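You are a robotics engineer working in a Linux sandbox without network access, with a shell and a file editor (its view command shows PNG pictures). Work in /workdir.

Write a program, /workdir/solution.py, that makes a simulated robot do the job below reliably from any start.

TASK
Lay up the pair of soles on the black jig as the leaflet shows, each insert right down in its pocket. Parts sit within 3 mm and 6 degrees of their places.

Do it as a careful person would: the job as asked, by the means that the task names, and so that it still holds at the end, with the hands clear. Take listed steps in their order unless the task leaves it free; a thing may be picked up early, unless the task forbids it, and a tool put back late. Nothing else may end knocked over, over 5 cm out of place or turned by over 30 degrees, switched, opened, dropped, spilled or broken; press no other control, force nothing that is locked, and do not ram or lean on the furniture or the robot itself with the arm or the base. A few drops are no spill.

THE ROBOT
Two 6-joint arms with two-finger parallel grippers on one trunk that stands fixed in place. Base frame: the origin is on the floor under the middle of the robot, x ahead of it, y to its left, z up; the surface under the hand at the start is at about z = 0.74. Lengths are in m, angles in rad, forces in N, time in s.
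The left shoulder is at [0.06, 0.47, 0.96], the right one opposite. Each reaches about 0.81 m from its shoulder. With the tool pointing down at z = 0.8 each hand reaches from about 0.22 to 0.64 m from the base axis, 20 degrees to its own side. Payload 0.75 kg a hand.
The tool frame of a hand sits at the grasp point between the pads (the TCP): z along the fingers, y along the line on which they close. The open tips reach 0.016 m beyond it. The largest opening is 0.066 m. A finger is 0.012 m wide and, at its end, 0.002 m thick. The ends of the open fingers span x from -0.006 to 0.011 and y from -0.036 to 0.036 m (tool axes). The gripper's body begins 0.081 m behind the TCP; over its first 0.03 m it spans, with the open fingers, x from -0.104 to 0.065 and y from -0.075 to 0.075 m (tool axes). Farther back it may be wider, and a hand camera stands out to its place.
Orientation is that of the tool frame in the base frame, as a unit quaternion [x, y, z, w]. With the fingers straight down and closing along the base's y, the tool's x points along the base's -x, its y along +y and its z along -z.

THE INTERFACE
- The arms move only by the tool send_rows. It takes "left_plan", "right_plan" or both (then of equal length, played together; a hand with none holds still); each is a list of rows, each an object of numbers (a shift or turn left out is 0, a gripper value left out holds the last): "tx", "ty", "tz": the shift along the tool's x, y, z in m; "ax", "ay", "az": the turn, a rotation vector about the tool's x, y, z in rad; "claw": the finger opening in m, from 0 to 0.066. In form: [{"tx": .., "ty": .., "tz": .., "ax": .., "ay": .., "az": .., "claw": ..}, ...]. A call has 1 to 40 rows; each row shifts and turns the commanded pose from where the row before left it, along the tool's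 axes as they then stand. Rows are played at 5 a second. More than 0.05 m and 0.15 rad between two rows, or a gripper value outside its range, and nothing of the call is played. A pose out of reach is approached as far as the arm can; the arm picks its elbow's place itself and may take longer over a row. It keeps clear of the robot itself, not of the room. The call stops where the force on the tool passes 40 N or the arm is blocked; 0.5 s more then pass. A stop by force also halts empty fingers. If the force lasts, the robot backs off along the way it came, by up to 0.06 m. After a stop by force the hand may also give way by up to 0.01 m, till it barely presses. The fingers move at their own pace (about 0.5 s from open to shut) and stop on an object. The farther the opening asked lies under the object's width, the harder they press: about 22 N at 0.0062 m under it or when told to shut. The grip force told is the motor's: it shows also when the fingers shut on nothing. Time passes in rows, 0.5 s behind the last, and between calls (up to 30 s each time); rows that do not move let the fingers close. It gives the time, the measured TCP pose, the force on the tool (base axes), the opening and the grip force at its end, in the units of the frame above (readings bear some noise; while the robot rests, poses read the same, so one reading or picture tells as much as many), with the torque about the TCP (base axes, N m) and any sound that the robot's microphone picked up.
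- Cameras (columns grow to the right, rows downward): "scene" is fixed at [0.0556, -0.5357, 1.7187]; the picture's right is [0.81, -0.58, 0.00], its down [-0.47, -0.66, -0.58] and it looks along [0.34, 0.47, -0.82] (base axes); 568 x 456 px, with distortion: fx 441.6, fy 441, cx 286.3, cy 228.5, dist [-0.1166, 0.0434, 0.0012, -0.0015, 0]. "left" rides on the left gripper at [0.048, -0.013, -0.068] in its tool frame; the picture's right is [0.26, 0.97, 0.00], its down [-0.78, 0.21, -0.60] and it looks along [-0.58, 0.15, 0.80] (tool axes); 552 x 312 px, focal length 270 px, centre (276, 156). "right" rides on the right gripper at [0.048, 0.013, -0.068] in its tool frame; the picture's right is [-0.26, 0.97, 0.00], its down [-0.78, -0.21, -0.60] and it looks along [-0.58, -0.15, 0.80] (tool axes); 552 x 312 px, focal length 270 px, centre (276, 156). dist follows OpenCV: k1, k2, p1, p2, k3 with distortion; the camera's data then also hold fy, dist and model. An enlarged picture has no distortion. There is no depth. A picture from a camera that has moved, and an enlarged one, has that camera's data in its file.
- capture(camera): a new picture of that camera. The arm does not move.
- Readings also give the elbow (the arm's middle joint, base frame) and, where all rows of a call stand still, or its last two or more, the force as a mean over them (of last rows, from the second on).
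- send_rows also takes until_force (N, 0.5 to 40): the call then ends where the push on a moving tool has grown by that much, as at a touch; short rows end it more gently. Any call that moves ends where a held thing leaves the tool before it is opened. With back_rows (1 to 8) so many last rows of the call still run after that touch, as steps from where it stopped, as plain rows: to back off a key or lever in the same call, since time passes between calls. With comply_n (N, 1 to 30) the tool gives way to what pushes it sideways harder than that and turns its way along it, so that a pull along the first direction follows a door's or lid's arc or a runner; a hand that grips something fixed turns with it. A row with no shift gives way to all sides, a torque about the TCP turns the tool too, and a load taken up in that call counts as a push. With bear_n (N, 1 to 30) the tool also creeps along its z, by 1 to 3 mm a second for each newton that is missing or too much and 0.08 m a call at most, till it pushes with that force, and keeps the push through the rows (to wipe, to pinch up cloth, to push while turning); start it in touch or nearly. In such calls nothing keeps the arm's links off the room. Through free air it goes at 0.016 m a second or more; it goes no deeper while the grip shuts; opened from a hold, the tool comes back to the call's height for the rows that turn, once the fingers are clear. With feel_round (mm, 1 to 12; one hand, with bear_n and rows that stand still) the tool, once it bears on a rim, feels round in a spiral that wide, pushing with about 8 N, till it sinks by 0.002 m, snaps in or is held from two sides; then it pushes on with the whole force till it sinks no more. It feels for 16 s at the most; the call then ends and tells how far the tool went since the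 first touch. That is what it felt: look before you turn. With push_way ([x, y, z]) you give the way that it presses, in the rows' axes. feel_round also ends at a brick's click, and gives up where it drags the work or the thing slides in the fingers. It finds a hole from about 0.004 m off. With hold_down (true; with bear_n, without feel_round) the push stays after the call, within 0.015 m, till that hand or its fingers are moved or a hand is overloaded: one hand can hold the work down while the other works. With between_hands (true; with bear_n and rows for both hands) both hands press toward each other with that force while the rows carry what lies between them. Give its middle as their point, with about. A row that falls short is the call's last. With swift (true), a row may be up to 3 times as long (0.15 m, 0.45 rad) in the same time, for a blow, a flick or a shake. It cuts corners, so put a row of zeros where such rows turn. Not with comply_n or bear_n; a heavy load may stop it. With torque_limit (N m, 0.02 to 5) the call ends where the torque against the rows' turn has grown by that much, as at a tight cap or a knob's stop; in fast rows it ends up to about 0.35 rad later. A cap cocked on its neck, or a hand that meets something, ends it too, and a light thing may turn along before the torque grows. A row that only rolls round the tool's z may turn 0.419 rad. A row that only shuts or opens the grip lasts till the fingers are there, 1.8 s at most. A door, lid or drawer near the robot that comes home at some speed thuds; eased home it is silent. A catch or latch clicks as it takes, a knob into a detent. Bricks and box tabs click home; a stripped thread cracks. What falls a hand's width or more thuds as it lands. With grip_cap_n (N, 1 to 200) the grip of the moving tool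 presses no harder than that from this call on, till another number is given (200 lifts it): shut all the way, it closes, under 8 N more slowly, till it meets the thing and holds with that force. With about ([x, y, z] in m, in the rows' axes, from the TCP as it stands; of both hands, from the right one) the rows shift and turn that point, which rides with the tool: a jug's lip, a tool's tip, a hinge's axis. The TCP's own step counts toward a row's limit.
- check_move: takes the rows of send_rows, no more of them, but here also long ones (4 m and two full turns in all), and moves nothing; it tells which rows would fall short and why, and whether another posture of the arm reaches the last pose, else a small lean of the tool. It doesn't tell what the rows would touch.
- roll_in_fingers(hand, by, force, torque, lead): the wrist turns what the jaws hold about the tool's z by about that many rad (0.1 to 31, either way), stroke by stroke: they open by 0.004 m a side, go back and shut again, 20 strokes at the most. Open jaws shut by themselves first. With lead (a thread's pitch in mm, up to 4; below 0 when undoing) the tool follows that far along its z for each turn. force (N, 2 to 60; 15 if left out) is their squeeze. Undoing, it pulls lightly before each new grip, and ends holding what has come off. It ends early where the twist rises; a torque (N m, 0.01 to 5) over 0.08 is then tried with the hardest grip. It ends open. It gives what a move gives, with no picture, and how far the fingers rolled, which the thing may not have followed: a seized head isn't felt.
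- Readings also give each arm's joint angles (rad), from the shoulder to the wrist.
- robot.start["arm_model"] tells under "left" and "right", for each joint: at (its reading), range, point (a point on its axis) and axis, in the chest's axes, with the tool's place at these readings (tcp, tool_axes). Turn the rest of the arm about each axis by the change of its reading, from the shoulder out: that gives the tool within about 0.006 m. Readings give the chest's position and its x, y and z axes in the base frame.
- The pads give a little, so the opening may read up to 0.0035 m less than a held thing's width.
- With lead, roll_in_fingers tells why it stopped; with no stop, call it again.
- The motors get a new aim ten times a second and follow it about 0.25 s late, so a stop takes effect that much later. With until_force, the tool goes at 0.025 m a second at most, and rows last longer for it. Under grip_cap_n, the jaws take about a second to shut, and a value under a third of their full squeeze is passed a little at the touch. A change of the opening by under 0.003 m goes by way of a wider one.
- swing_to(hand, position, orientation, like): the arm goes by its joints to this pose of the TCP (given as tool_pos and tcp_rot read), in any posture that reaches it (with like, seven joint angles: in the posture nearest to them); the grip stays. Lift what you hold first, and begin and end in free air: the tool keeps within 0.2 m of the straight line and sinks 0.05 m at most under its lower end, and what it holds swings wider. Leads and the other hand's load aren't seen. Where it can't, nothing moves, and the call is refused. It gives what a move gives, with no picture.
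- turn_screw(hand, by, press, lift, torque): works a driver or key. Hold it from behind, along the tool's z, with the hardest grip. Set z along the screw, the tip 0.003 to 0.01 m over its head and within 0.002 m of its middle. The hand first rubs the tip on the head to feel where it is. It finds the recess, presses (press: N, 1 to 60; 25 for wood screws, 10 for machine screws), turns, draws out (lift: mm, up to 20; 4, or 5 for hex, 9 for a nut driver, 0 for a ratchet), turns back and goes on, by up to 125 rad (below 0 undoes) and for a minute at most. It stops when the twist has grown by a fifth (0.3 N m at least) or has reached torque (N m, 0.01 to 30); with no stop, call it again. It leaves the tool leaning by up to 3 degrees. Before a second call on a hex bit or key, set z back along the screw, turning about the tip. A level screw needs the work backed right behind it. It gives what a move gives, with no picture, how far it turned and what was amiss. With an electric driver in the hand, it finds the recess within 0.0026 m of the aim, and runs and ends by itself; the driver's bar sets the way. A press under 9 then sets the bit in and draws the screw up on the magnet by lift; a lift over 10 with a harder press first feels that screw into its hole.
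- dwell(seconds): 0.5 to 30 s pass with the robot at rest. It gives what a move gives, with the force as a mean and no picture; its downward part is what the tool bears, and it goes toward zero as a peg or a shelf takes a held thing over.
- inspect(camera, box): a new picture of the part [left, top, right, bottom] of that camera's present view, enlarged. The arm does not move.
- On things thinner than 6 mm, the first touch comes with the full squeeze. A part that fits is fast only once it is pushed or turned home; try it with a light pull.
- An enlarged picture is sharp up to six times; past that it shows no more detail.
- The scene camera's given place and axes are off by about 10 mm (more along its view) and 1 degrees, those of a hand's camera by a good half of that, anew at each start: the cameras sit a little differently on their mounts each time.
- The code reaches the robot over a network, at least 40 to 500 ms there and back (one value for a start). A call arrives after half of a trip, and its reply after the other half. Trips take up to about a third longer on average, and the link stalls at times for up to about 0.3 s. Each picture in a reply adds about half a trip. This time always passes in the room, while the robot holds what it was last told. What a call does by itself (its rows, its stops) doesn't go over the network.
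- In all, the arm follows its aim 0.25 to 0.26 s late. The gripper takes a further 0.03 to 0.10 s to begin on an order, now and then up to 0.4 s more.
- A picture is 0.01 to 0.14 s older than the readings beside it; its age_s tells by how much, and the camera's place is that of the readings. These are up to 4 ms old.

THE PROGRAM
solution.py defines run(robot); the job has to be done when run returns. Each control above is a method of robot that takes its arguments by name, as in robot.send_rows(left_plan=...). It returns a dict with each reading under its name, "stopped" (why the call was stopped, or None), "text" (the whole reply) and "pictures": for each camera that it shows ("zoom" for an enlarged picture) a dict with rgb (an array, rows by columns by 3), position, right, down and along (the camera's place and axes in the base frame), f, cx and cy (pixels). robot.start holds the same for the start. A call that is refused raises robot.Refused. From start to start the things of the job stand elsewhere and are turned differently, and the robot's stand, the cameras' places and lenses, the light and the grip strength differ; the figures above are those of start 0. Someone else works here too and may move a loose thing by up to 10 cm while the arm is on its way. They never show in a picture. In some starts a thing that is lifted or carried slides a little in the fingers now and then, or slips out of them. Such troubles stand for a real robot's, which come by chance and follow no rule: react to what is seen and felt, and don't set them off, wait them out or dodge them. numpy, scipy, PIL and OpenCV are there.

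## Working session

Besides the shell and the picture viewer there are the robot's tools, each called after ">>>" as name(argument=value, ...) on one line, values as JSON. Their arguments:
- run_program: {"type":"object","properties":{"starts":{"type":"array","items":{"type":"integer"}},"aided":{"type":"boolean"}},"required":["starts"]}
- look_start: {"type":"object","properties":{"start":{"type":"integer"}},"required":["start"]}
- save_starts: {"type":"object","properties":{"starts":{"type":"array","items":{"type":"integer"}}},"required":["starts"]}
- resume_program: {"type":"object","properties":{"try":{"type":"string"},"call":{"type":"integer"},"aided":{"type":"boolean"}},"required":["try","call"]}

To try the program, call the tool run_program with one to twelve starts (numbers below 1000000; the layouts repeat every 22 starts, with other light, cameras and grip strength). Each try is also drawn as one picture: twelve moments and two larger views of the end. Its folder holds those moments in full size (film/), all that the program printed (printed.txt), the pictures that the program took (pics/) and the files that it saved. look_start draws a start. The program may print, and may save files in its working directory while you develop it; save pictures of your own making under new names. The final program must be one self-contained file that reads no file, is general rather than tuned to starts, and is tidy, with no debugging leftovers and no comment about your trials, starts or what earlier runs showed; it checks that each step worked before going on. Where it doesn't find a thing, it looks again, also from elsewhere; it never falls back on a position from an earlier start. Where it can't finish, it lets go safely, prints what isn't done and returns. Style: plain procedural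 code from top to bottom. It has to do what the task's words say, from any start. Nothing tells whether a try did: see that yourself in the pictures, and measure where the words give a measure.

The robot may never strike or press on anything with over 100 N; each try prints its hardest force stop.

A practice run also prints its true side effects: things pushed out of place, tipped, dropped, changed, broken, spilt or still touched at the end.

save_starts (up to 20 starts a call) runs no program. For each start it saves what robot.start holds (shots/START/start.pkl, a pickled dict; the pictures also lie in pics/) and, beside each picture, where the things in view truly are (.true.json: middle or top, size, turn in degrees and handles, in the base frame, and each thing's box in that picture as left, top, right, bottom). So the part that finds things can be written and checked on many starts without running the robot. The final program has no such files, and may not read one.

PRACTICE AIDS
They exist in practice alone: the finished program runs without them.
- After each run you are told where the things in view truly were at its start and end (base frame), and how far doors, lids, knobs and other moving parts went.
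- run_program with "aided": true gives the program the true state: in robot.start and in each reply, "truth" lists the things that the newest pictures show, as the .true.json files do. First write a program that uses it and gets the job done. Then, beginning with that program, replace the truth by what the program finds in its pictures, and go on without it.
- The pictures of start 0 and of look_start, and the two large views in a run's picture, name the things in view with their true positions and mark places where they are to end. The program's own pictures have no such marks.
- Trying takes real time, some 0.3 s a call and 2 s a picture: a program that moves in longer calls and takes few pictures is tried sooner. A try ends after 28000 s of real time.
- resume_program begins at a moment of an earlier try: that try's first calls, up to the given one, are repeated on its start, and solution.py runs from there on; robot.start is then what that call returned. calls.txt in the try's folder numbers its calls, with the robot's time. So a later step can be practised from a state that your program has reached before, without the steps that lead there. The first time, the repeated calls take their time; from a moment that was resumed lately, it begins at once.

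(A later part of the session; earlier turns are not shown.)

```bash
cd /workdir; sed -n 1,620p solution.py
```

```text
"""Lay up a pair of soles on the jig: outsoles, midsoles, cushions, shanks, pads.

The hand cameras find the jig and the parts by their edges. The jig's printed outlines
calibrate the arms. Poses are 4 x 4 matrices; lengths are in m, angles in rad.
"""
import itertools

import cv2
import numpy as np
from scipy import interpolate, ndimage, optimize, spatial
from scipy.spatial.transform import Rotation

MM = 0.001
TABLE = 0.74
OPEN = 0.066
HANDS = ("left", "right")


# ---------------------------------------------------------------- poses

def pose(position=(0, 0, 0), turn=(0, 0, 0)):
    matrix = np.eye(4)
    matrix[:3, :3] = Rotation.from_rotvec(turn).as_matrix()
    matrix[:3, 3] = position
    return matrix


def spin(axis, angle):
    """Poses that turn about the x, y or z axis (0, 1, 2), for one angle or many."""
    matrix = np.tile(np.eye(4), np.shape(angle) + (1, 1))
    i, j = (axis + 1) % 3, (axis + 2) % 3
    matrix[..., i, i] = matrix[..., j, j] = np.cos(angle)
    matrix[..., j, i] = np.sin(angle)
    matrix[..., i, j] = -np.sin(angle)
    return matrix


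def inverse(matrix):
    return np.linalg.inv(matrix)


def apply(matrix, points):
    return points @ np.swapaxes(matrix[..., :3, :3], -1, -2) + matrix[..., None, :3, 3]


def between(first, second):
    """Shift and turn that lead from one pose to another, in the axes of the first."""
    step = inverse(first) @ second
    turn = Rotation.from_matrix(step[..., :3, :3]).as_rotvec()
    return np.concatenate([step[..., :3, 3], turn], axis=-1)


def raised(matrix, height):
    return pose((0, 0, height)) @ matrix


def yaw_of(matrix):
    return np.arctan2(matrix[1, 0], matrix[0, 0])


def flat(matrix, height):
    """The same place and heading, lying level at this height."""
    return pose((*matrix[:2, 3], height), (0, 0, yaw_of(matrix)))


def wrapped(angle):
    return (angle + np.pi) % (2 * np.pi) - np.pi


def length(vectors):
    return np.linalg.norm(vectors, axis=-1)


# ---------------------------------------------------------------- the shapes of the things
# Each thing has its origin in the middle of its underside. Soles point along x.

RIGHT_MIDSOLE = MM * np.array([
    (-110.8, -1.8), (-108.9, -12.2), (-103.4, -21.2), (-94.9, -27.6), (-84.8, -30.6),
    (-74.2, -31.1), (-63.5, -31.3), (-52.9, -31.6), (-42.3, -31.9), (-31.7, -32.3),
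    (-21.1, -33.0), (-10.5, -34.2), (0.0, -35.4), (10.6, -36.5), (21.2, -37.1), (31.8, -37.7),
    (42.5, -38.0), (53.1, -37.5), (63.4, -35.2), (73.4, -31.5), (83.0, -26.9), (91.9, -21.2),
    (100.0, -14.2), (106.4, -5.8), (109.9, 4.2), (107.4, 14.4), (100.1, 22.1), (91.0, 27.5),
    (81.1, 31.3), (70.8, 34.0), (60.3, 35.7), (49.7, 36.4), (39.2, 35.7), (29.1, 32.2),
    (19.3, 28.2), (9.2, 24.9), (-1.0, 21.8), (-11.2, 18.9), (-21.6, 17.0), (-32.3, 16.8),
    (-42.8, 18.4), (-53.0, 21.1), (-63.3, 23.9), (-73.7, 26.0), (-84.3, 26.3), (-94.6, 23.7),
    (-103.1, 17.5), (-108.8, 8.6)])
RIM_PROFILE = MM * np.array([
    (-115, -70, -50, -30, -10, 20, 50, 80, 100, 115),
    (16.6, 16.3, 15.5, 13.7, 12.3, 11.1, 10.6, 10.9, 12.3, 15.2)])
RIGHT_PINS = MM * np.array([
    (111, -12), (111, 21), (53.5, -47.5), (53.5, 45),
    (-88, -40.5), (-88, 34.5), (-115.5, -22.5), (-115.5, 17)])
JIG_SIZE = MM * np.array((269.6, 249.8, 12))
NEST_SPACING, PIN_HEIGHT, OUTSOLE_FLOOR = 120 * MM, 10 * MM, 3.9 * MM
FEET = {"right": 1, "left": -1}
# Length, width, corner radius and height of each insert; its pocket's middle and floor.
INSERTS = {"cushion": MM * np.array((34, 34, 17, 12)),
           "shank": MM * np.array((60, 16, 6.3, 6)),
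           "pad": MM * np.array((36, 46, 12.3, 9))}
POCKETS = {"cushion": MM * np.array((-80.2, -2.4, 11)),
           "shank": MM * np.array((-18.5, -8.1, 13.5)),
           "pad": MM * np.array((50.1, -0.9, 7.5))}
# Weights on red, green and blue that come out higher on a thing than next to it.
BRIGHT, DARK = (0.3, 0.2, 0.5), (-0.4, -0.4, -0.2)
BLUE, GREEN, ORANGE = (-0.5, 0, 0.5), (-0.5, 0.7, -0.2), (0.5, 0, -0.5)


def normals(outline):
    along = np.roll(outline, -1, axis=0) - np.roll(outline, 1, axis=0)
    return along[:, ::-1] * (1, -1) / length(along)[:, None]


def sole_outline(foot, margin):
    """The outline of a midsole, counterclockwise and grown by a margin."""
    points = np.vstack([RIGHT_MIDSOLE, RIGHT_MIDSOLE[:1]]) * (1, FEET[foot])
    curve = interpolate.CubicSpline(np.linspace(0, 1, len(points)), points, bc_type="periodic")
    outline = curve(np.arange(120) / 120)[::FEET[foot]]
    return outline + margin * normals(outline)


def rounded_outline(long, wide, radius, margin=0, count=48):
    angle = np.linspace(0, 2 * np.pi, 400) + 1e-6
    way = np.c_[np.cos(angle), np.sin(angle)]
    points = np.sign(way) * (long / 2 - radius, wide / 2 - radius) + (radius + margin) * way
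    arc = np.r_[0, np.cumsum(length(np.diff(points, axis=0)))]
    return interpolate.interp1d(arc, points, axis=0)(np.arange(count) * arc[-1] / count)


def midsole_top(x):
    return 17.6 * MM - 0.0481 * x


def rim_top(x):
    return np.interp(x, *RIM_PROFILE)


def ring(outline, top, colour, bottom=None, hole=False, line=False):
    """Edge points. With a bottom it is a wall's silhouette, with line a printed line."""
    ones = np.ones(len(outline))
    return {"top": np.c_[outline, top * ones],
            "bottom": np.c_[outline, (top if bottom is None else bottom) * ones],
            "along": np.cross((0, 0, -1 if hole else 1), np.c_[normals(outline), 0 * ones]),
            "colour": np.outer(ones, colour), "line": line * ones > 0}


def shape(outline, height, rings, turns=1, blur=1.2):
    """A thing that looks the same in so many headings, with edges true to so many pixels."""
    edges = {key: np.concatenate([each[key] for each in rings]) for key in rings[0]}
    rim = np.c_[outline, height * np.ones(len(outline))]
    fine = interpolate.interp1d(range(len(rim) + 1), np.vstack([rim, rim[:1]]), axis=0)(
        np.arange(0, len(rim), 1 / 8))
    surface = np.linspace(fine * (1, 0, 1), fine, int(np.abs(rim[:, 1]).max() / MM))
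    return dict(edges, outline=outline, height=rim[:, 2], surface=surface.reshape(-1, 3),
                turns=turns, blur=blur)


def outsole_shape(foot):
    outer, inner = sole_outline(foot, 3.6 * MM), sole_outline(foot, 0.45 * MM)
    top = rim_top(outer[:, 0])
    thing = shape(outer, top + 1.5 * MM, [ring(outer, top + 0.4 * MM, BLUE),
                                          ring(inner, top - 0.4 * MM, BLUE, hole=True)])
    hollow = spatial.KDTree(outer).query(thing["surface"][:, :2])[0] > 5 * MM
    thing["surface"][hollow, 2] = OUTSOLE_FLOOR
    return thing


def pocket_rim(kind, foot, colour, hole):
    rim = rounded_outline(*INSERTS[kind][:3], margin=0.47 * MM)
    rim = rim + POCKETS[kind][:2] * (1, FEET[foot])
    return ring(rim, midsole_top(rim[:, 0]), colour, hole=hole)


def midsole_shape(foot, pockets=tuple(POCKETS)):
    outline = sole_outline(foot, 0)
    top = midsole_top(outline[:, 0])
    rims = [pocket_rim(kind, foot, BRIGHT, hole=True) for kind in pockets]
    return shape(outline, top, [ring(outline, top - 0.8 * MM, BRIGHT)] + rims)


def insert_shape(kind, colour, bevel=False):
    """An insert by the outer edge of the bevel round its top, or by the inner one."""
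    *size, height = INSERTS[kind]
    margin, below = (-1 * MM, 0) if bevel else (-0.2 * MM, 1 * MM)
    edge = ring(rounded_outline(*size, margin=margin), height - below, colour)
    return shape(rounded_outline(*size), height, [edge], 24 if kind == "cushion" else 2, blur=1.8)


def jig_shape():
    board = rounded_outline(*JIG_SIZE[:2], 4 * MM, count=80) - (0.4 * MM, 0)
    rings = [ring(sole_outline(foot, 2.4 * MM) - (0, side * NEST_SPACING / 2), JIG_SIZE[2],
                  BRIGHT, line=True) for foot, side in FEET.items()]
    rings.append(ring(board, JIG_SIZE[2] - 1.7 * MM, DARK, bottom=1.7 * MM))
    return shape(board, JIG_SIZE[2], rings)


def fingertips_shape():
    """Three edges of each open fingertip, in the tool frame."""
    ends = MM * np.array([((8.82, 3.59, 12.86), (11.98, 9.3, -1.58)),
                          ((1, 0, 15.75), (7, 0, 15.75)),
                          ((-9.51, 2.21, -7.35), (-2.63, 0.33, 12.29))]) + (0, OPEN / 2, 0)
    ends = np.concatenate([ends[:, ::-1], ends * (1, -1, 1)])
    points = np.concatenate([np.linspace(*pair, 8) for pair in ends])
    return {"top": points, "bottom": points, "along": np.repeat(np.diff(ends, axis=1)[:, 0], 8, 0),
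            "colour": np.tile(DARK, (48, 1)), "line": np.zeros(48, bool), "blur": 1.2}


SHAPES = {"jig": jig_shape(),
          "left outsole": outsole_shape("left"), "right outsole": outsole_shape("right"),
          "left midsole": midsole_shape("left"), "right midsole": midsole_shape("right"),
          "cushion": insert_shape("cushion", GREEN),
          "shank": insert_shape("shank", DARK),
          "pad": insert_shape("pad", ORANGE)}
SHANK_ON_DARK = insert_shape("shank", BRIGHT, bevel=True)
SHANK_WITH_WALLS = shape(SHAPES["shank"]["outline"], INSERTS["shank"][3], [
    ring(SHAPES["shank"]["outline"], INSERTS["shank"][3] - 1 * MM, DARK, bottom=1 * MM)])


# ---------------------------------------------------------------- the arms
# Joints: waist, shoulder, elbow, forearm roll, wrist pitch, wrist roll; all are zero with
# the arm stretched out ahead. "joints" are the angles as the robot reads them.

UPPER_ARM, FOREARM, WRIST = 0.3059, 0.3, 0.1997
LOWEST = np.array((-2.2, -2.6, 0.42, -2.4, 0.22, -3.02))
HIGHEST = np.array((2.2, -0.18, 2.6, 2.4, 2.12, 3.02))
WRIST_TO_TOOL = pose((WRIST, 0, 0)) @ spin(1, np.pi / 2)
# An arm's errors: joint offsets, sag under gravity, joint gains, and shifts and turns of the
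# camera on the hand and of the arm against the bench.
OFFSET, SAG, GAIN, MOUNT, STAND = (slice(i, i + 6) for i in range(0, 30, 6))
ERROR_SPREAD = np.repeat((0.04, 0.002, 0.008, 0.006, 0.008, 0.012, 0.012, 1e-4),
                         (6, 6, 6, 3, 3, 3, 2, 1))
BENCH_MIDDLE = pose((0.5, 0, TABLE))

arms = {}
world = {}


def links(hand, joints):
    """The frames of the six joints and of the tool."""
    frame, frames = pose(arms[hand]["shoulder"]), []
    for i, (axis, reach) in enumerate(zip((2, 1, 1, 0, 1, 0), (0, 0, UPPER_ARM, 0, FOREARM, 0))):
        frame = frame @ pose((reach, 0, 0)) @ spin(axis, joints[..., i])
        frames.append(frame)
    return frames + [frame @ WRIST_TO_TOOL]


def joint_angles(hand, tool, least_bend=0):
    """Inverse kinematics. Out of reach, the elbow comes out at its least bend."""
    wrist = tool[..., :3, 3] - WRIST * tool[..., :3, 2] - arms[hand]["shoulder"]
    waist = np.arctan2(wrist[..., 1], wrist[..., 0])
    cosine = (length(wrist) ** 2 - UPPER_ARM ** 2 - FOREARM ** 2) / (2 * UPPER_ARM * FOREARM)
    elbow = np.arccos(np.clip(cosine, -1, np.cos(least_bend)))
    shoulder = -np.arctan2(wrist[..., 2], length(wrist[..., :2])) - np.arctan2(
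        FOREARM * np.sin(elbow), UPPER_ARM + FOREARM * np.cos(elbow))
    rest = spin(1, -shoulder - elbow) @ spin(2, -waist) @ tool @ inverse(WRIST_TO_TOOL)
    return np.stack([waist, shoulder, elbow, np.arctan2(rest[..., 1, 0], -rest[..., 2, 0]),
                     np.arccos(np.clip(rest[..., 0, 0], -1, 1)),
                     np.arctan2(rest[..., 0, 1], rest[..., 0, 2])], axis=-1)


def joint_errors(hand, joints, errors):
    """How far the joints truly stand from their readings."""
    frames = links(hand, joints)
    weights = ((1, 8, (0.21, 0, 0, 1)), (3, 7, (0.19, 0, 0, 1)), (6, 9, (-0.015, 0, -0.1, 1)))
    torque = np.zeros(np.shape(joints))
    for i, axis in enumerate((2, 1, 1, 0, 1, 0)):
        for link, weight, middle in weights:
            if link >= i:
                lever = (frames[link] @ middle - frames[i][..., 3])[..., :3]
                torque[..., i] += np.sum(
                    frames[i][..., :3, axis] * np.cross(lever, (0, 0, -weight)), axis=-1)
    usual = (-1.6 * arms[hand]["shoulder"][1], -0.7, 0.9, 0, 1.1, 0)
    return errors[OFFSET] + errors[SAG] * torque + errors[GAIN] * (joints - usual)


def stand(errors):
    return BENCH_MIDDLE @ pose(errors[STAND][:3], errors[STAND][3:]) @ inverse(BENCH_MIDDLE)


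def hand_pose(hand, joints, errors):
    return stand(errors) @ links(hand, joints + joint_errors(hand, joints, errors))[-1]


def tool_pose(hand, joints=None):
    """Where the tool truly is."""
    arm = arms[hand]
    return hand_pose(hand, arm["joints"] if joints is None else joints, arm["errors"]) @ arm["tips"]


def camera_pose(hand, joints, errors):
    mount = arms[hand]["mount"] @ pose(errors[MOUNT][:3], errors[MOUNT][3:])
    return hand_pose(hand, joints, errors) @ mount


def joints_for(hand, tool, exact=True):
    """The readings at which the tool truly has this pose."""
    errors = arms[hand]["errors"]
    true = joint_angles(hand, inverse(stand(errors)) @ tool @ inverse(arms[hand]["tips"]), 0.25)
    joints = true - errors[OFFSET]
    for _ in range(2 * exact):
        joints = true - joint_errors(hand, joints, errors)
    return wrapped(joints)


def allowed(joints, margin=0):
    return np.all((joints > LOWEST + margin) & (joints < HIGHEST - margin), axis=-1)


def pointing(heading, lean, camera_ahead):
    """Fingers that point down and lean toward a heading, closing across it."""
    return spin(2, heading) @ spin(1, np.pi - lean) @ spin(2, np.pi * camera_ahead)


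def frame_of(axes, position):
    matrix = pose(position)
    matrix[:3, :3] = Rotation.from_matrix(np.transpose(axes)).as_matrix()
    return matrix


def set_up_arms(start):
    chest = np.round(start["chest position"], 3)
    for hand in HANDS:
        model, shot = start["arm_model"][hand], start["pictures"][hand]
        tool = frame_of(model["tool_axes"], chest + model["tcp"])
        camera = frame_of([shot["right"], shot["down"], shot["along"]], shot["position"])
        arms[hand] = {"shoulder": chest + model["point"][1], "errors": np.zeros(30),
                      "mount": inverse(tool) @ camera, "width": start[hand + "_width"],
                      "load": None, "tips": np.eye(4)}
        arms[hand]["joints"] = arms[hand]["aim"] = joint_angles(hand, tool)


def send(hand, rows):
    """Play rows and note where the hand has got to. Tells whether they all ran."""
    arm = arms[hand]
    reply = world["robot"].send_rows(**{hand + "_plan": rows})
    tool = pose(reply[hand + "_tool_pos"], Rotation.from_quat(reply[hand + "_tcp_rot"]).as_rotvec())
    arm["joints"], arm["width"] = joint_angles(hand, tool), reply[hand + "_width"]
    ran = not reply["stopped"] and "short" not in reply["text"]
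    if not ran:
        arm["aim"] = arm["joints"]
    return ran


def move(hand, legs, claw=None):
    """Follow legs of (joint waypoints, share of full speed), then rest for a moment."""
    arm = arms[hand]
    aims = [arm["aim"]]
    for waypoints, pace in legs:
        path = np.concatenate([np.linspace(a, b, 12)
                               for a, b in zip([aims[-1], *waypoints], waypoints)])
        tools = links(hand, path)[-1]
        steps = between(tools[:-1], tools[1:])
        rows = np.max([length(steps[:, :3]) / 0.044, length(steps[:, 3:]) / 0.135,
                       np.abs(np.diff(path, axis=0)).max(axis=1) / 0.2], axis=0)
        clock = np.r_[0, np.cumsum(rows / pace + 1e-9)]
        stops = np.linspace(0, clock[-1], int(np.ceil(clock[-1])) + 1)[1:]
        aims.extend(interpolate.interp1d(clock, path, axis=0)(stops))
    aims.extend([aims[-1]] * 2)
    tools = links(hand, np.array(aims))[-1]
    rows = [dict(zip(("tx", "ty", "tz", "ax", "ay", "az"), step.tolist()))
            for step in between(tools[:-1], tools[1:])]
    if claw is not None:
        rows[0]["claw"] = float(claw)
    arm["aim"] = aims[-1]
    return all(send(hand, rows[i:i + 40]) for i in range(0, len(rows), 40))


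# ---------------------------------------------------------------- seeing

# Cross sections of a finger: tool z, least and greatest x, inner and outer y from the pad.
FINGER = MM * np.array([(15.5, -1.5, 9, 0, 2), (-42, -15.5, 25, 3.5, 17),
                        (-50, -17, 31.5, 8, 24), (-66, -20, 31.5, 8, 26)])
# How far a thing may be from where it is expected: shifts and turns in its own axes, and how
# much wider it may look.
FIXED = 1e-5
LYING = np.array((0.02, 0.02, 0.001, 0.005, 0.005, 0.3, FIXED))
ANYHOW = np.array((0.03, 0.03, 0.03, 0.15, 0.15, 0.3, FIXED))


def finger_corners(width):
    """Corners by finger and cross section, in the tool frame."""
    return np.array([[[(x, side * (width / 2 + y), z) for x in (x0, x1) for y in (y0, y1)]
                      for z, x0, x1, y0, y1 in FINGER] for side in (-1, 1)])


def photo(hand):
    """A picture from a hand at rest. The arm's readings, not the camera's, tell from where."""
    arm = arms[hand]
    shot = world["robot"].capture(camera=hand)["pictures"][hand]
    return {"hand": hand, "joints": arm["joints"], "width": arm["width"], "rgb": shot["rgb"],
            "focus": shot["f"], "middle": np.array((shot["cx"], shot["cy"])) - 0.5}


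def camera_of(picture):
    errors = arms[picture["hand"]]["errors"]
    if picture.get("errors") is not errors:
        picture["errors"] = errors
        picture["camera"] = camera_pose(picture["hand"], picture["joints"], errors)
    return picture["camera"]


def project(picture, points):
    """Pixels of points that are given in the camera's frame."""
    depth = np.maximum(points[..., 2:], 1e-3)
    return points[..., :2] / depth * picture["focus"] + picture["middle"]


def sample(image, pixels):
    pixels = np.clip(pixels, -9, 9999).astype(np.float32)
    return cv2.remap(image.astype(np.float32), pixels, None, cv2.INTER_LINEAR)


def clear_view(picture):
    """Mask of what neither the fingers nor what they hold hide."""
    hidden = np.zeros(picture["rgb"].shape[:2], np.uint8)
    to_camera = inverse(camera_of(picture))
    tool = to_camera @ tool_pose(picture["hand"], picture["joints"])
    for finger in () if picture["width"] is None else apply(tool, finger_corners(picture["width"])):
        for first, second in zip(finger, finger[1:]):
            corners = np.vstack([first, second])
            points = np.linspace(corners[:, None], corners[None], 12).reshape(-1, 3)
            points = points[points[:, 2] > 4 * MM]
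            if len(points):
                cv2.fillConvexPoly(hidden, cv2.convexHull(np.int32(project(picture, points))), 1)
    for thing, place in picture.get("covers", ()):
        for share in (0, 0.5, 1):
            points = np.c_[thing["outline"], share * thing["height"]]
            pixels = project(picture, apply(to_camera @ place, points))
            cv2.fillPoly(hidden, [np.int32(pixels)], 1)
    hidden[[0, -1]] = hidden[:, [0, -1]] = 1
    return 1 - cv2.dilate(hidden, cv2.getStructuringElement(cv2.MORPH_ELLIPSE, (9, 9)))


def match_edges(thing, in_camera, picture, mask, reach):
    """Look for each edge point within some pixels across the edge.

    Returns the points, their pixels as found, the ways across, and which of them are in
    view and which were found."""
    top, bottom = (project(picture, apply(in_camera, thing[key])) for key in ("top", "bottom"))
    ahead = thing["top"] + 1e-4 * thing["along"]
    across = (project(picture, apply(in_camera, ahead)) - top)[:, ::-1] * (-1, 1)
    across /= length(across)[:, None] + 1e-12
    wall = np.sum((bottom - top) * across, axis=1, keepdims=True) > 0
    points, pixels = np.where(wall, thing["bottom"], thing["top"]), np.where(wall, bottom, top)

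    offsets = np.arange(-reach - 4, reach + 4.1, 0.5)
    strip = pixels[:, None] + offsets[:, None] * across[:, None]
    profile = np.einsum("ijk,ik->ij", sample(picture["rgb"], strip), thing["colour"])
    step = -2 * ndimage.gaussian_filter1d(profile, 1.5, order=1)
    crest = -8 * ndimage.gaussian_filter1d(profile, 2.5, order=2)
    free = sample(mask, strip)[:, 7:-7] > 0.5
    strength, offsets = np.where(thing["line"][:, None], crest, step)[:, 7:-7], offsets[7:-7]
    before, here, after = strength[:, :-2], strength[:, 1:-1], strength[:, 2:]
    peaks = (here >= before) & (here > after) & free[:, 1:-1] & (here > 2.5)
    liking = peaks * here * (1 - 0.6 * (offsets[1:-1] / reach) ** 2)
    best = np.arange(len(points)), liking.argmax(axis=1)
    bend = np.minimum(before[best] - 2 * here[best] + after[best], -1e-6)
    shift = offsets[1:-1][best[1]] + 0.25 * np.clip((before[best] - after[best]) / bend, -1, 1)
    in_view = free[:, len(offsets) // 2] & (apply(in_camera, points)[:, 2] > 0.02)
    return points, pixels + shift[:, None] * across, across, in_view, in_view & peaks[best]


def track(thing, expected, spread, pictures, reaches=(10, 6, 4, 2.5, 2)):
    """Fit a thing's pose to its edges in pictures, and how much wider it looks than it is.

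    Returns the pose, the share of its edges in view that fit, how much of the thing was
    in view (1 for all of it in one picture), and the matches of the last picture."""
    place, wider, blur = expected, 0, thing["blur"]
    views = [(each, inverse(camera_of(each)), clear_view(each)) for each in pictures]
    for reach in np.maximum(reaches, np.round(3.3 * blur) / 2):
        found = [match_edges(thing, to_camera @ place, picture, mask, reach)
                 for picture, to_camera, mask in views]
        for _ in range(3):
            rates = [np.diag(1 / spread)]
            misses, fitting = [np.r_[between(expected, place), wider] / spread], 0
            for (picture, to_camera, _), (points, pixels, across, _, good) in zip(views, found):
                points, pixels, across = points[good], pixels[good], across[good]
                seen = apply(to_camera @ place, points)
                scale = picture["focus"] / seen[:, 2]
                miss = np.sum((project(picture, seen) - pixels) * across, axis=1) + wider * scale
                way = np.c_[across, -np.sum(across * seen[:, :2], axis=1) / seen[:, 2]]
                way = way * scale[:, None] @ (to_camera @ place)[:3, :3]
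                weight = 1 / np.hypot(1, 4 * miss / reach) / blur
                rates.append(np.c_[way, np.cross(points, way), scale] * weight[:, None])
                misses.append(miss * weight)
                close = np.abs(miss) < blur
                fitting += close.sum()
            step = -np.linalg.lstsq(np.vstack(rates), np.concatenate(misses), rcond=None)[0]
            place, wider = place @ pose(step[:3], step[3:6]), wider + step[6]
    in_view = sum(each[3].sum() for each in found)
    return {"pose": place, "fit": fitting / max(in_view, 1), "seen": in_view / len(thing["top"]),
            "matches": (points[close], pixels[close], across[close])}


def top_view(picture, box, height, cell):
    """The picture laid on a level plane (rows along x), and where it shows that plane."""
    x, y = np.meshgrid(np.arange(box[0], box[1], cell), np.arange(box[2], box[3], cell),
                       indexing="ij")
    points = apply(inverse(camera_of(picture)), np.dstack([x, y, np.full_like(x, height)]))
    pixels = project(picture, points)
    steep = length(points) < 1.9 * (camera_of(picture)[2, 3] - height)
    return sample(picture["rgb"], pixels), steep & (sample(clear_view(picture), pixels) > 0.9)


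def candidates(thing, pictures, box, base, cell, count):
    """The likeliest level poses of a thing in a box (x from, x to, y from, y to)."""
    colours, which = np.unique(np.c_[thing["colour"], thing["line"]], axis=0, return_inverse=True)
    which, angles = which.ravel(), np.arange(16) * np.pi / 8
    margin = int(length(thing["top"][:, :2]).max() / cell) + 2
    wide = np.add(box, margin * cell * np.array((-1, 1, -1, 1)))
    votes, voters = 0, 0
    for picture in pictures:
        image, valid = top_view(picture, wide, base + thing["top"][:, 2].mean(), cell / 2)
        image, valid = cv2.pyrDown(image), cv2.erode(np.uint8(valid), np.ones((5, 5)))[::2, ::2]
        layers = []
        for *colour, line in colours:
            value = image @ np.float32(colour)
            down, right = np.gradient(value)
            crest = cv2.morphologyEx(value, cv2.MORPH_TOPHAT, np.ones((3, 3)))
            for angle in angles:
                step = -down * np.cos(angle) - right * np.sin(angle)
                sharp = np.maximum(step, 0) ** 3 / (down ** 2 + right ** 2 + 1e-3)
                vote = cv2.dilate(np.float32(crest if line else sharp), np.ones((2, 2)))
                layers.append(vote / (vote + 6) * valid)
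        votes, voters = votes + np.array(layers), voters + np.float32(valid)
    votes = np.where(voters > 0, votes / np.maximum(voters, 1), np.float32(0.2))

    rows, columns = np.subtract(voters.shape, 2 * margin)
    best, best_yaw = np.zeros((rows, columns), np.float32), np.zeros((rows, columns))
    picked = np.arange(0, len(which), max(1, len(which) // 48))
    for yaw in np.arange(0, 2 * np.pi / thing["turns"], max(2 / margin, 0.07)):
        points = np.int32(np.round(apply(spin(2, yaw), thing["top"][picked]) / cell)) + margin
        out = apply(spin(2, yaw - np.pi / 2), thing["along"][picked])
        layer = 16 * which[picked] + np.int32(
            np.round(np.arctan2(out[:, 1], out[:, 0]) * 8 / np.pi)) % 16
        score = sum(votes[k, i:i + rows, j:j + columns] for k, (i, j, _) in zip(layer, points))
        best, best_yaw = np.maximum(best, score), np.where(score > best, yaw, best_yaw)
    peaks = np.argwhere(best == ndimage.maximum_filter(best, 7))
    peaks = peaks[np.argsort(-best[tuple(peaks.T)])[:count]]
    return [(best[i, j] / len(picked),
             pose((box[0] + i * cell, box[2] + j * cell, base), (0, 0, best_yaw[i, j])))
            for i, j in peaks]


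# ---------------------------------------------------------------- calibrating on the jig

BENCH = (0.18, 0.8, -0.7, 0.64)
# Places on one half of the bench to look at, with the heading and the lean of the fingers.
SURVEY = ((0.5, 0.45, 1.75, 0.45), (0.33, 0.36, 0.15, 0.4), (0.48, 0.35, 0.15, 0.4),
          (0.63, 0.35, 0.15, 0.5), (0.64, 0.15, -0.1, 0.6), (0.48, 0.13, 0, 0.4),
          (0.34, 0.06, 0, 0.4))


def fit_calibration(sightings):
    """Fit both arms' errors and the jig's pose to the jig's edges as they were seen."""
    def unpack(values):
        jig = pose((*values[60:62], TABLE), (0, 0, values[62]))
        return dict(zip(HANDS, values[:60].reshape(2, 30))), jig

    def misses(values):
        errors, jig = unpack(values)
        result = [values[:60] / np.tile(ERROR_SPREAD, 2)]
        for hand in HANDS:
            mine = [each for each in sightings if each[0]["hand"] == hand]
            joints = np.reshape([picture["joints"] for picture, _ in mine], (-1, 6))
            views = inverse(camera_pose(hand, joints, errors[hand])) @ jig
            for view, (picture, (points, pixels, across)) in zip(views, mine):
                miss = np.sum((project(picture, apply(view, points)) - pixels) * across, axis=1)
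                result.append(miss * np.sqrt(40 / len(miss)) / 0.5)
        return np.concatenate(result)

    start = np.r_[arms["left"]["errors"], arms["right"]["errors"],
                  world["jig"][:2, 3], yaw_of(world["jig"])]
    fit = optimize.least_squares(misses, start, method="lm", x_scale=0.01, ftol=1e-4)
    errors, world["jig"] = unpack(fit.x)
    for hand in HANDS:
        arms[hand]["errors"] = errors[hand]


def sight_jig(picture, search):
    """The jig's edges in one picture, or None."""
    jig = SHAPES["jig"]
    guesses = [world["jig"]] if "jig" in world else []
    if search:
        guesses += [guess for _, guess in candidates(jig, [picture], BENCH, TABLE, 0.004, 2)]
    fits = [track(jig, guess @ spin(2, turn * np.pi), ANYHOW, [picture], (20, 14, 10, 6, 4, 2))
            for guess in guesses for turn in range(1 + search)]
    best = max(fits, key=lambda fit: fit["fit"] * (fit["seen"] > 0.3))
    return best if best["fit"] > 0.7 and best["seen"] > 0.3 else None


def sight_fingertips(hand, pictures):
    """Measure where the open fingertips lie before the camera."""
    ground = np.percentile([picture["rgb"] for picture in pictures], 75, axis=0)
    picture = dict(pictures[0], rgb=60 * np.log(ground + 60), width=None)
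    expected = tool_pose(hand, picture["joints"])
    fit = track(fingertips_shape(), expected, np.repeat((0.003, 0.003, FIXED), (3, 3, 1)),
                [picture], (14, 10, 6, 4, 2))
    if fit["fit"] > 0.7:
        arms[hand]["tips"] = arms[hand]["tips"] @ inverse(expected) @ fit["pose"]


def viewpoint(hand, target, distance, turn):
    """The tool poses from which the upper half of the picture shows a target."""
    sight = distance * np.array([(0, -0.2, 0.98)])
    tool = np.array(turn)
    tool[..., :3, 3] = target - apply(turn @ arms[hand]["mount"], sight)[..., 0, :]
    return tool


def jig_viewpoints(hand, count):
    """Postures that look at the jig and differ from one another as much as possible."""
    turns = np.array([pointing(heading, lean, ahead) for heading in np.arange(12) * np.pi / 6
                      for lean in (0.1, 0.35, 0.6) for ahead in (0, 1)])
    targets = apply(world["jig"], 0.03 * np.array([(-1, -1, 0), (-1, 1, 0), (1, -1, 0), (1, 1, 0)]))
    tools = np.concatenate([viewpoint(hand, target, distance, turns)
                            for target in targets for distance in (0.17, 0.27)])
    joints = joints_for(hand, tools)
    downward = (tools @ arms[hand]["mount"])[:, 2, 2] < -0.72
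    joints = joints[allowed(joints, 0.12) & downward & (tools[:, 2, 3] > TABLE + 0.085)]
    chosen = [arms[hand]["joints"]]
```

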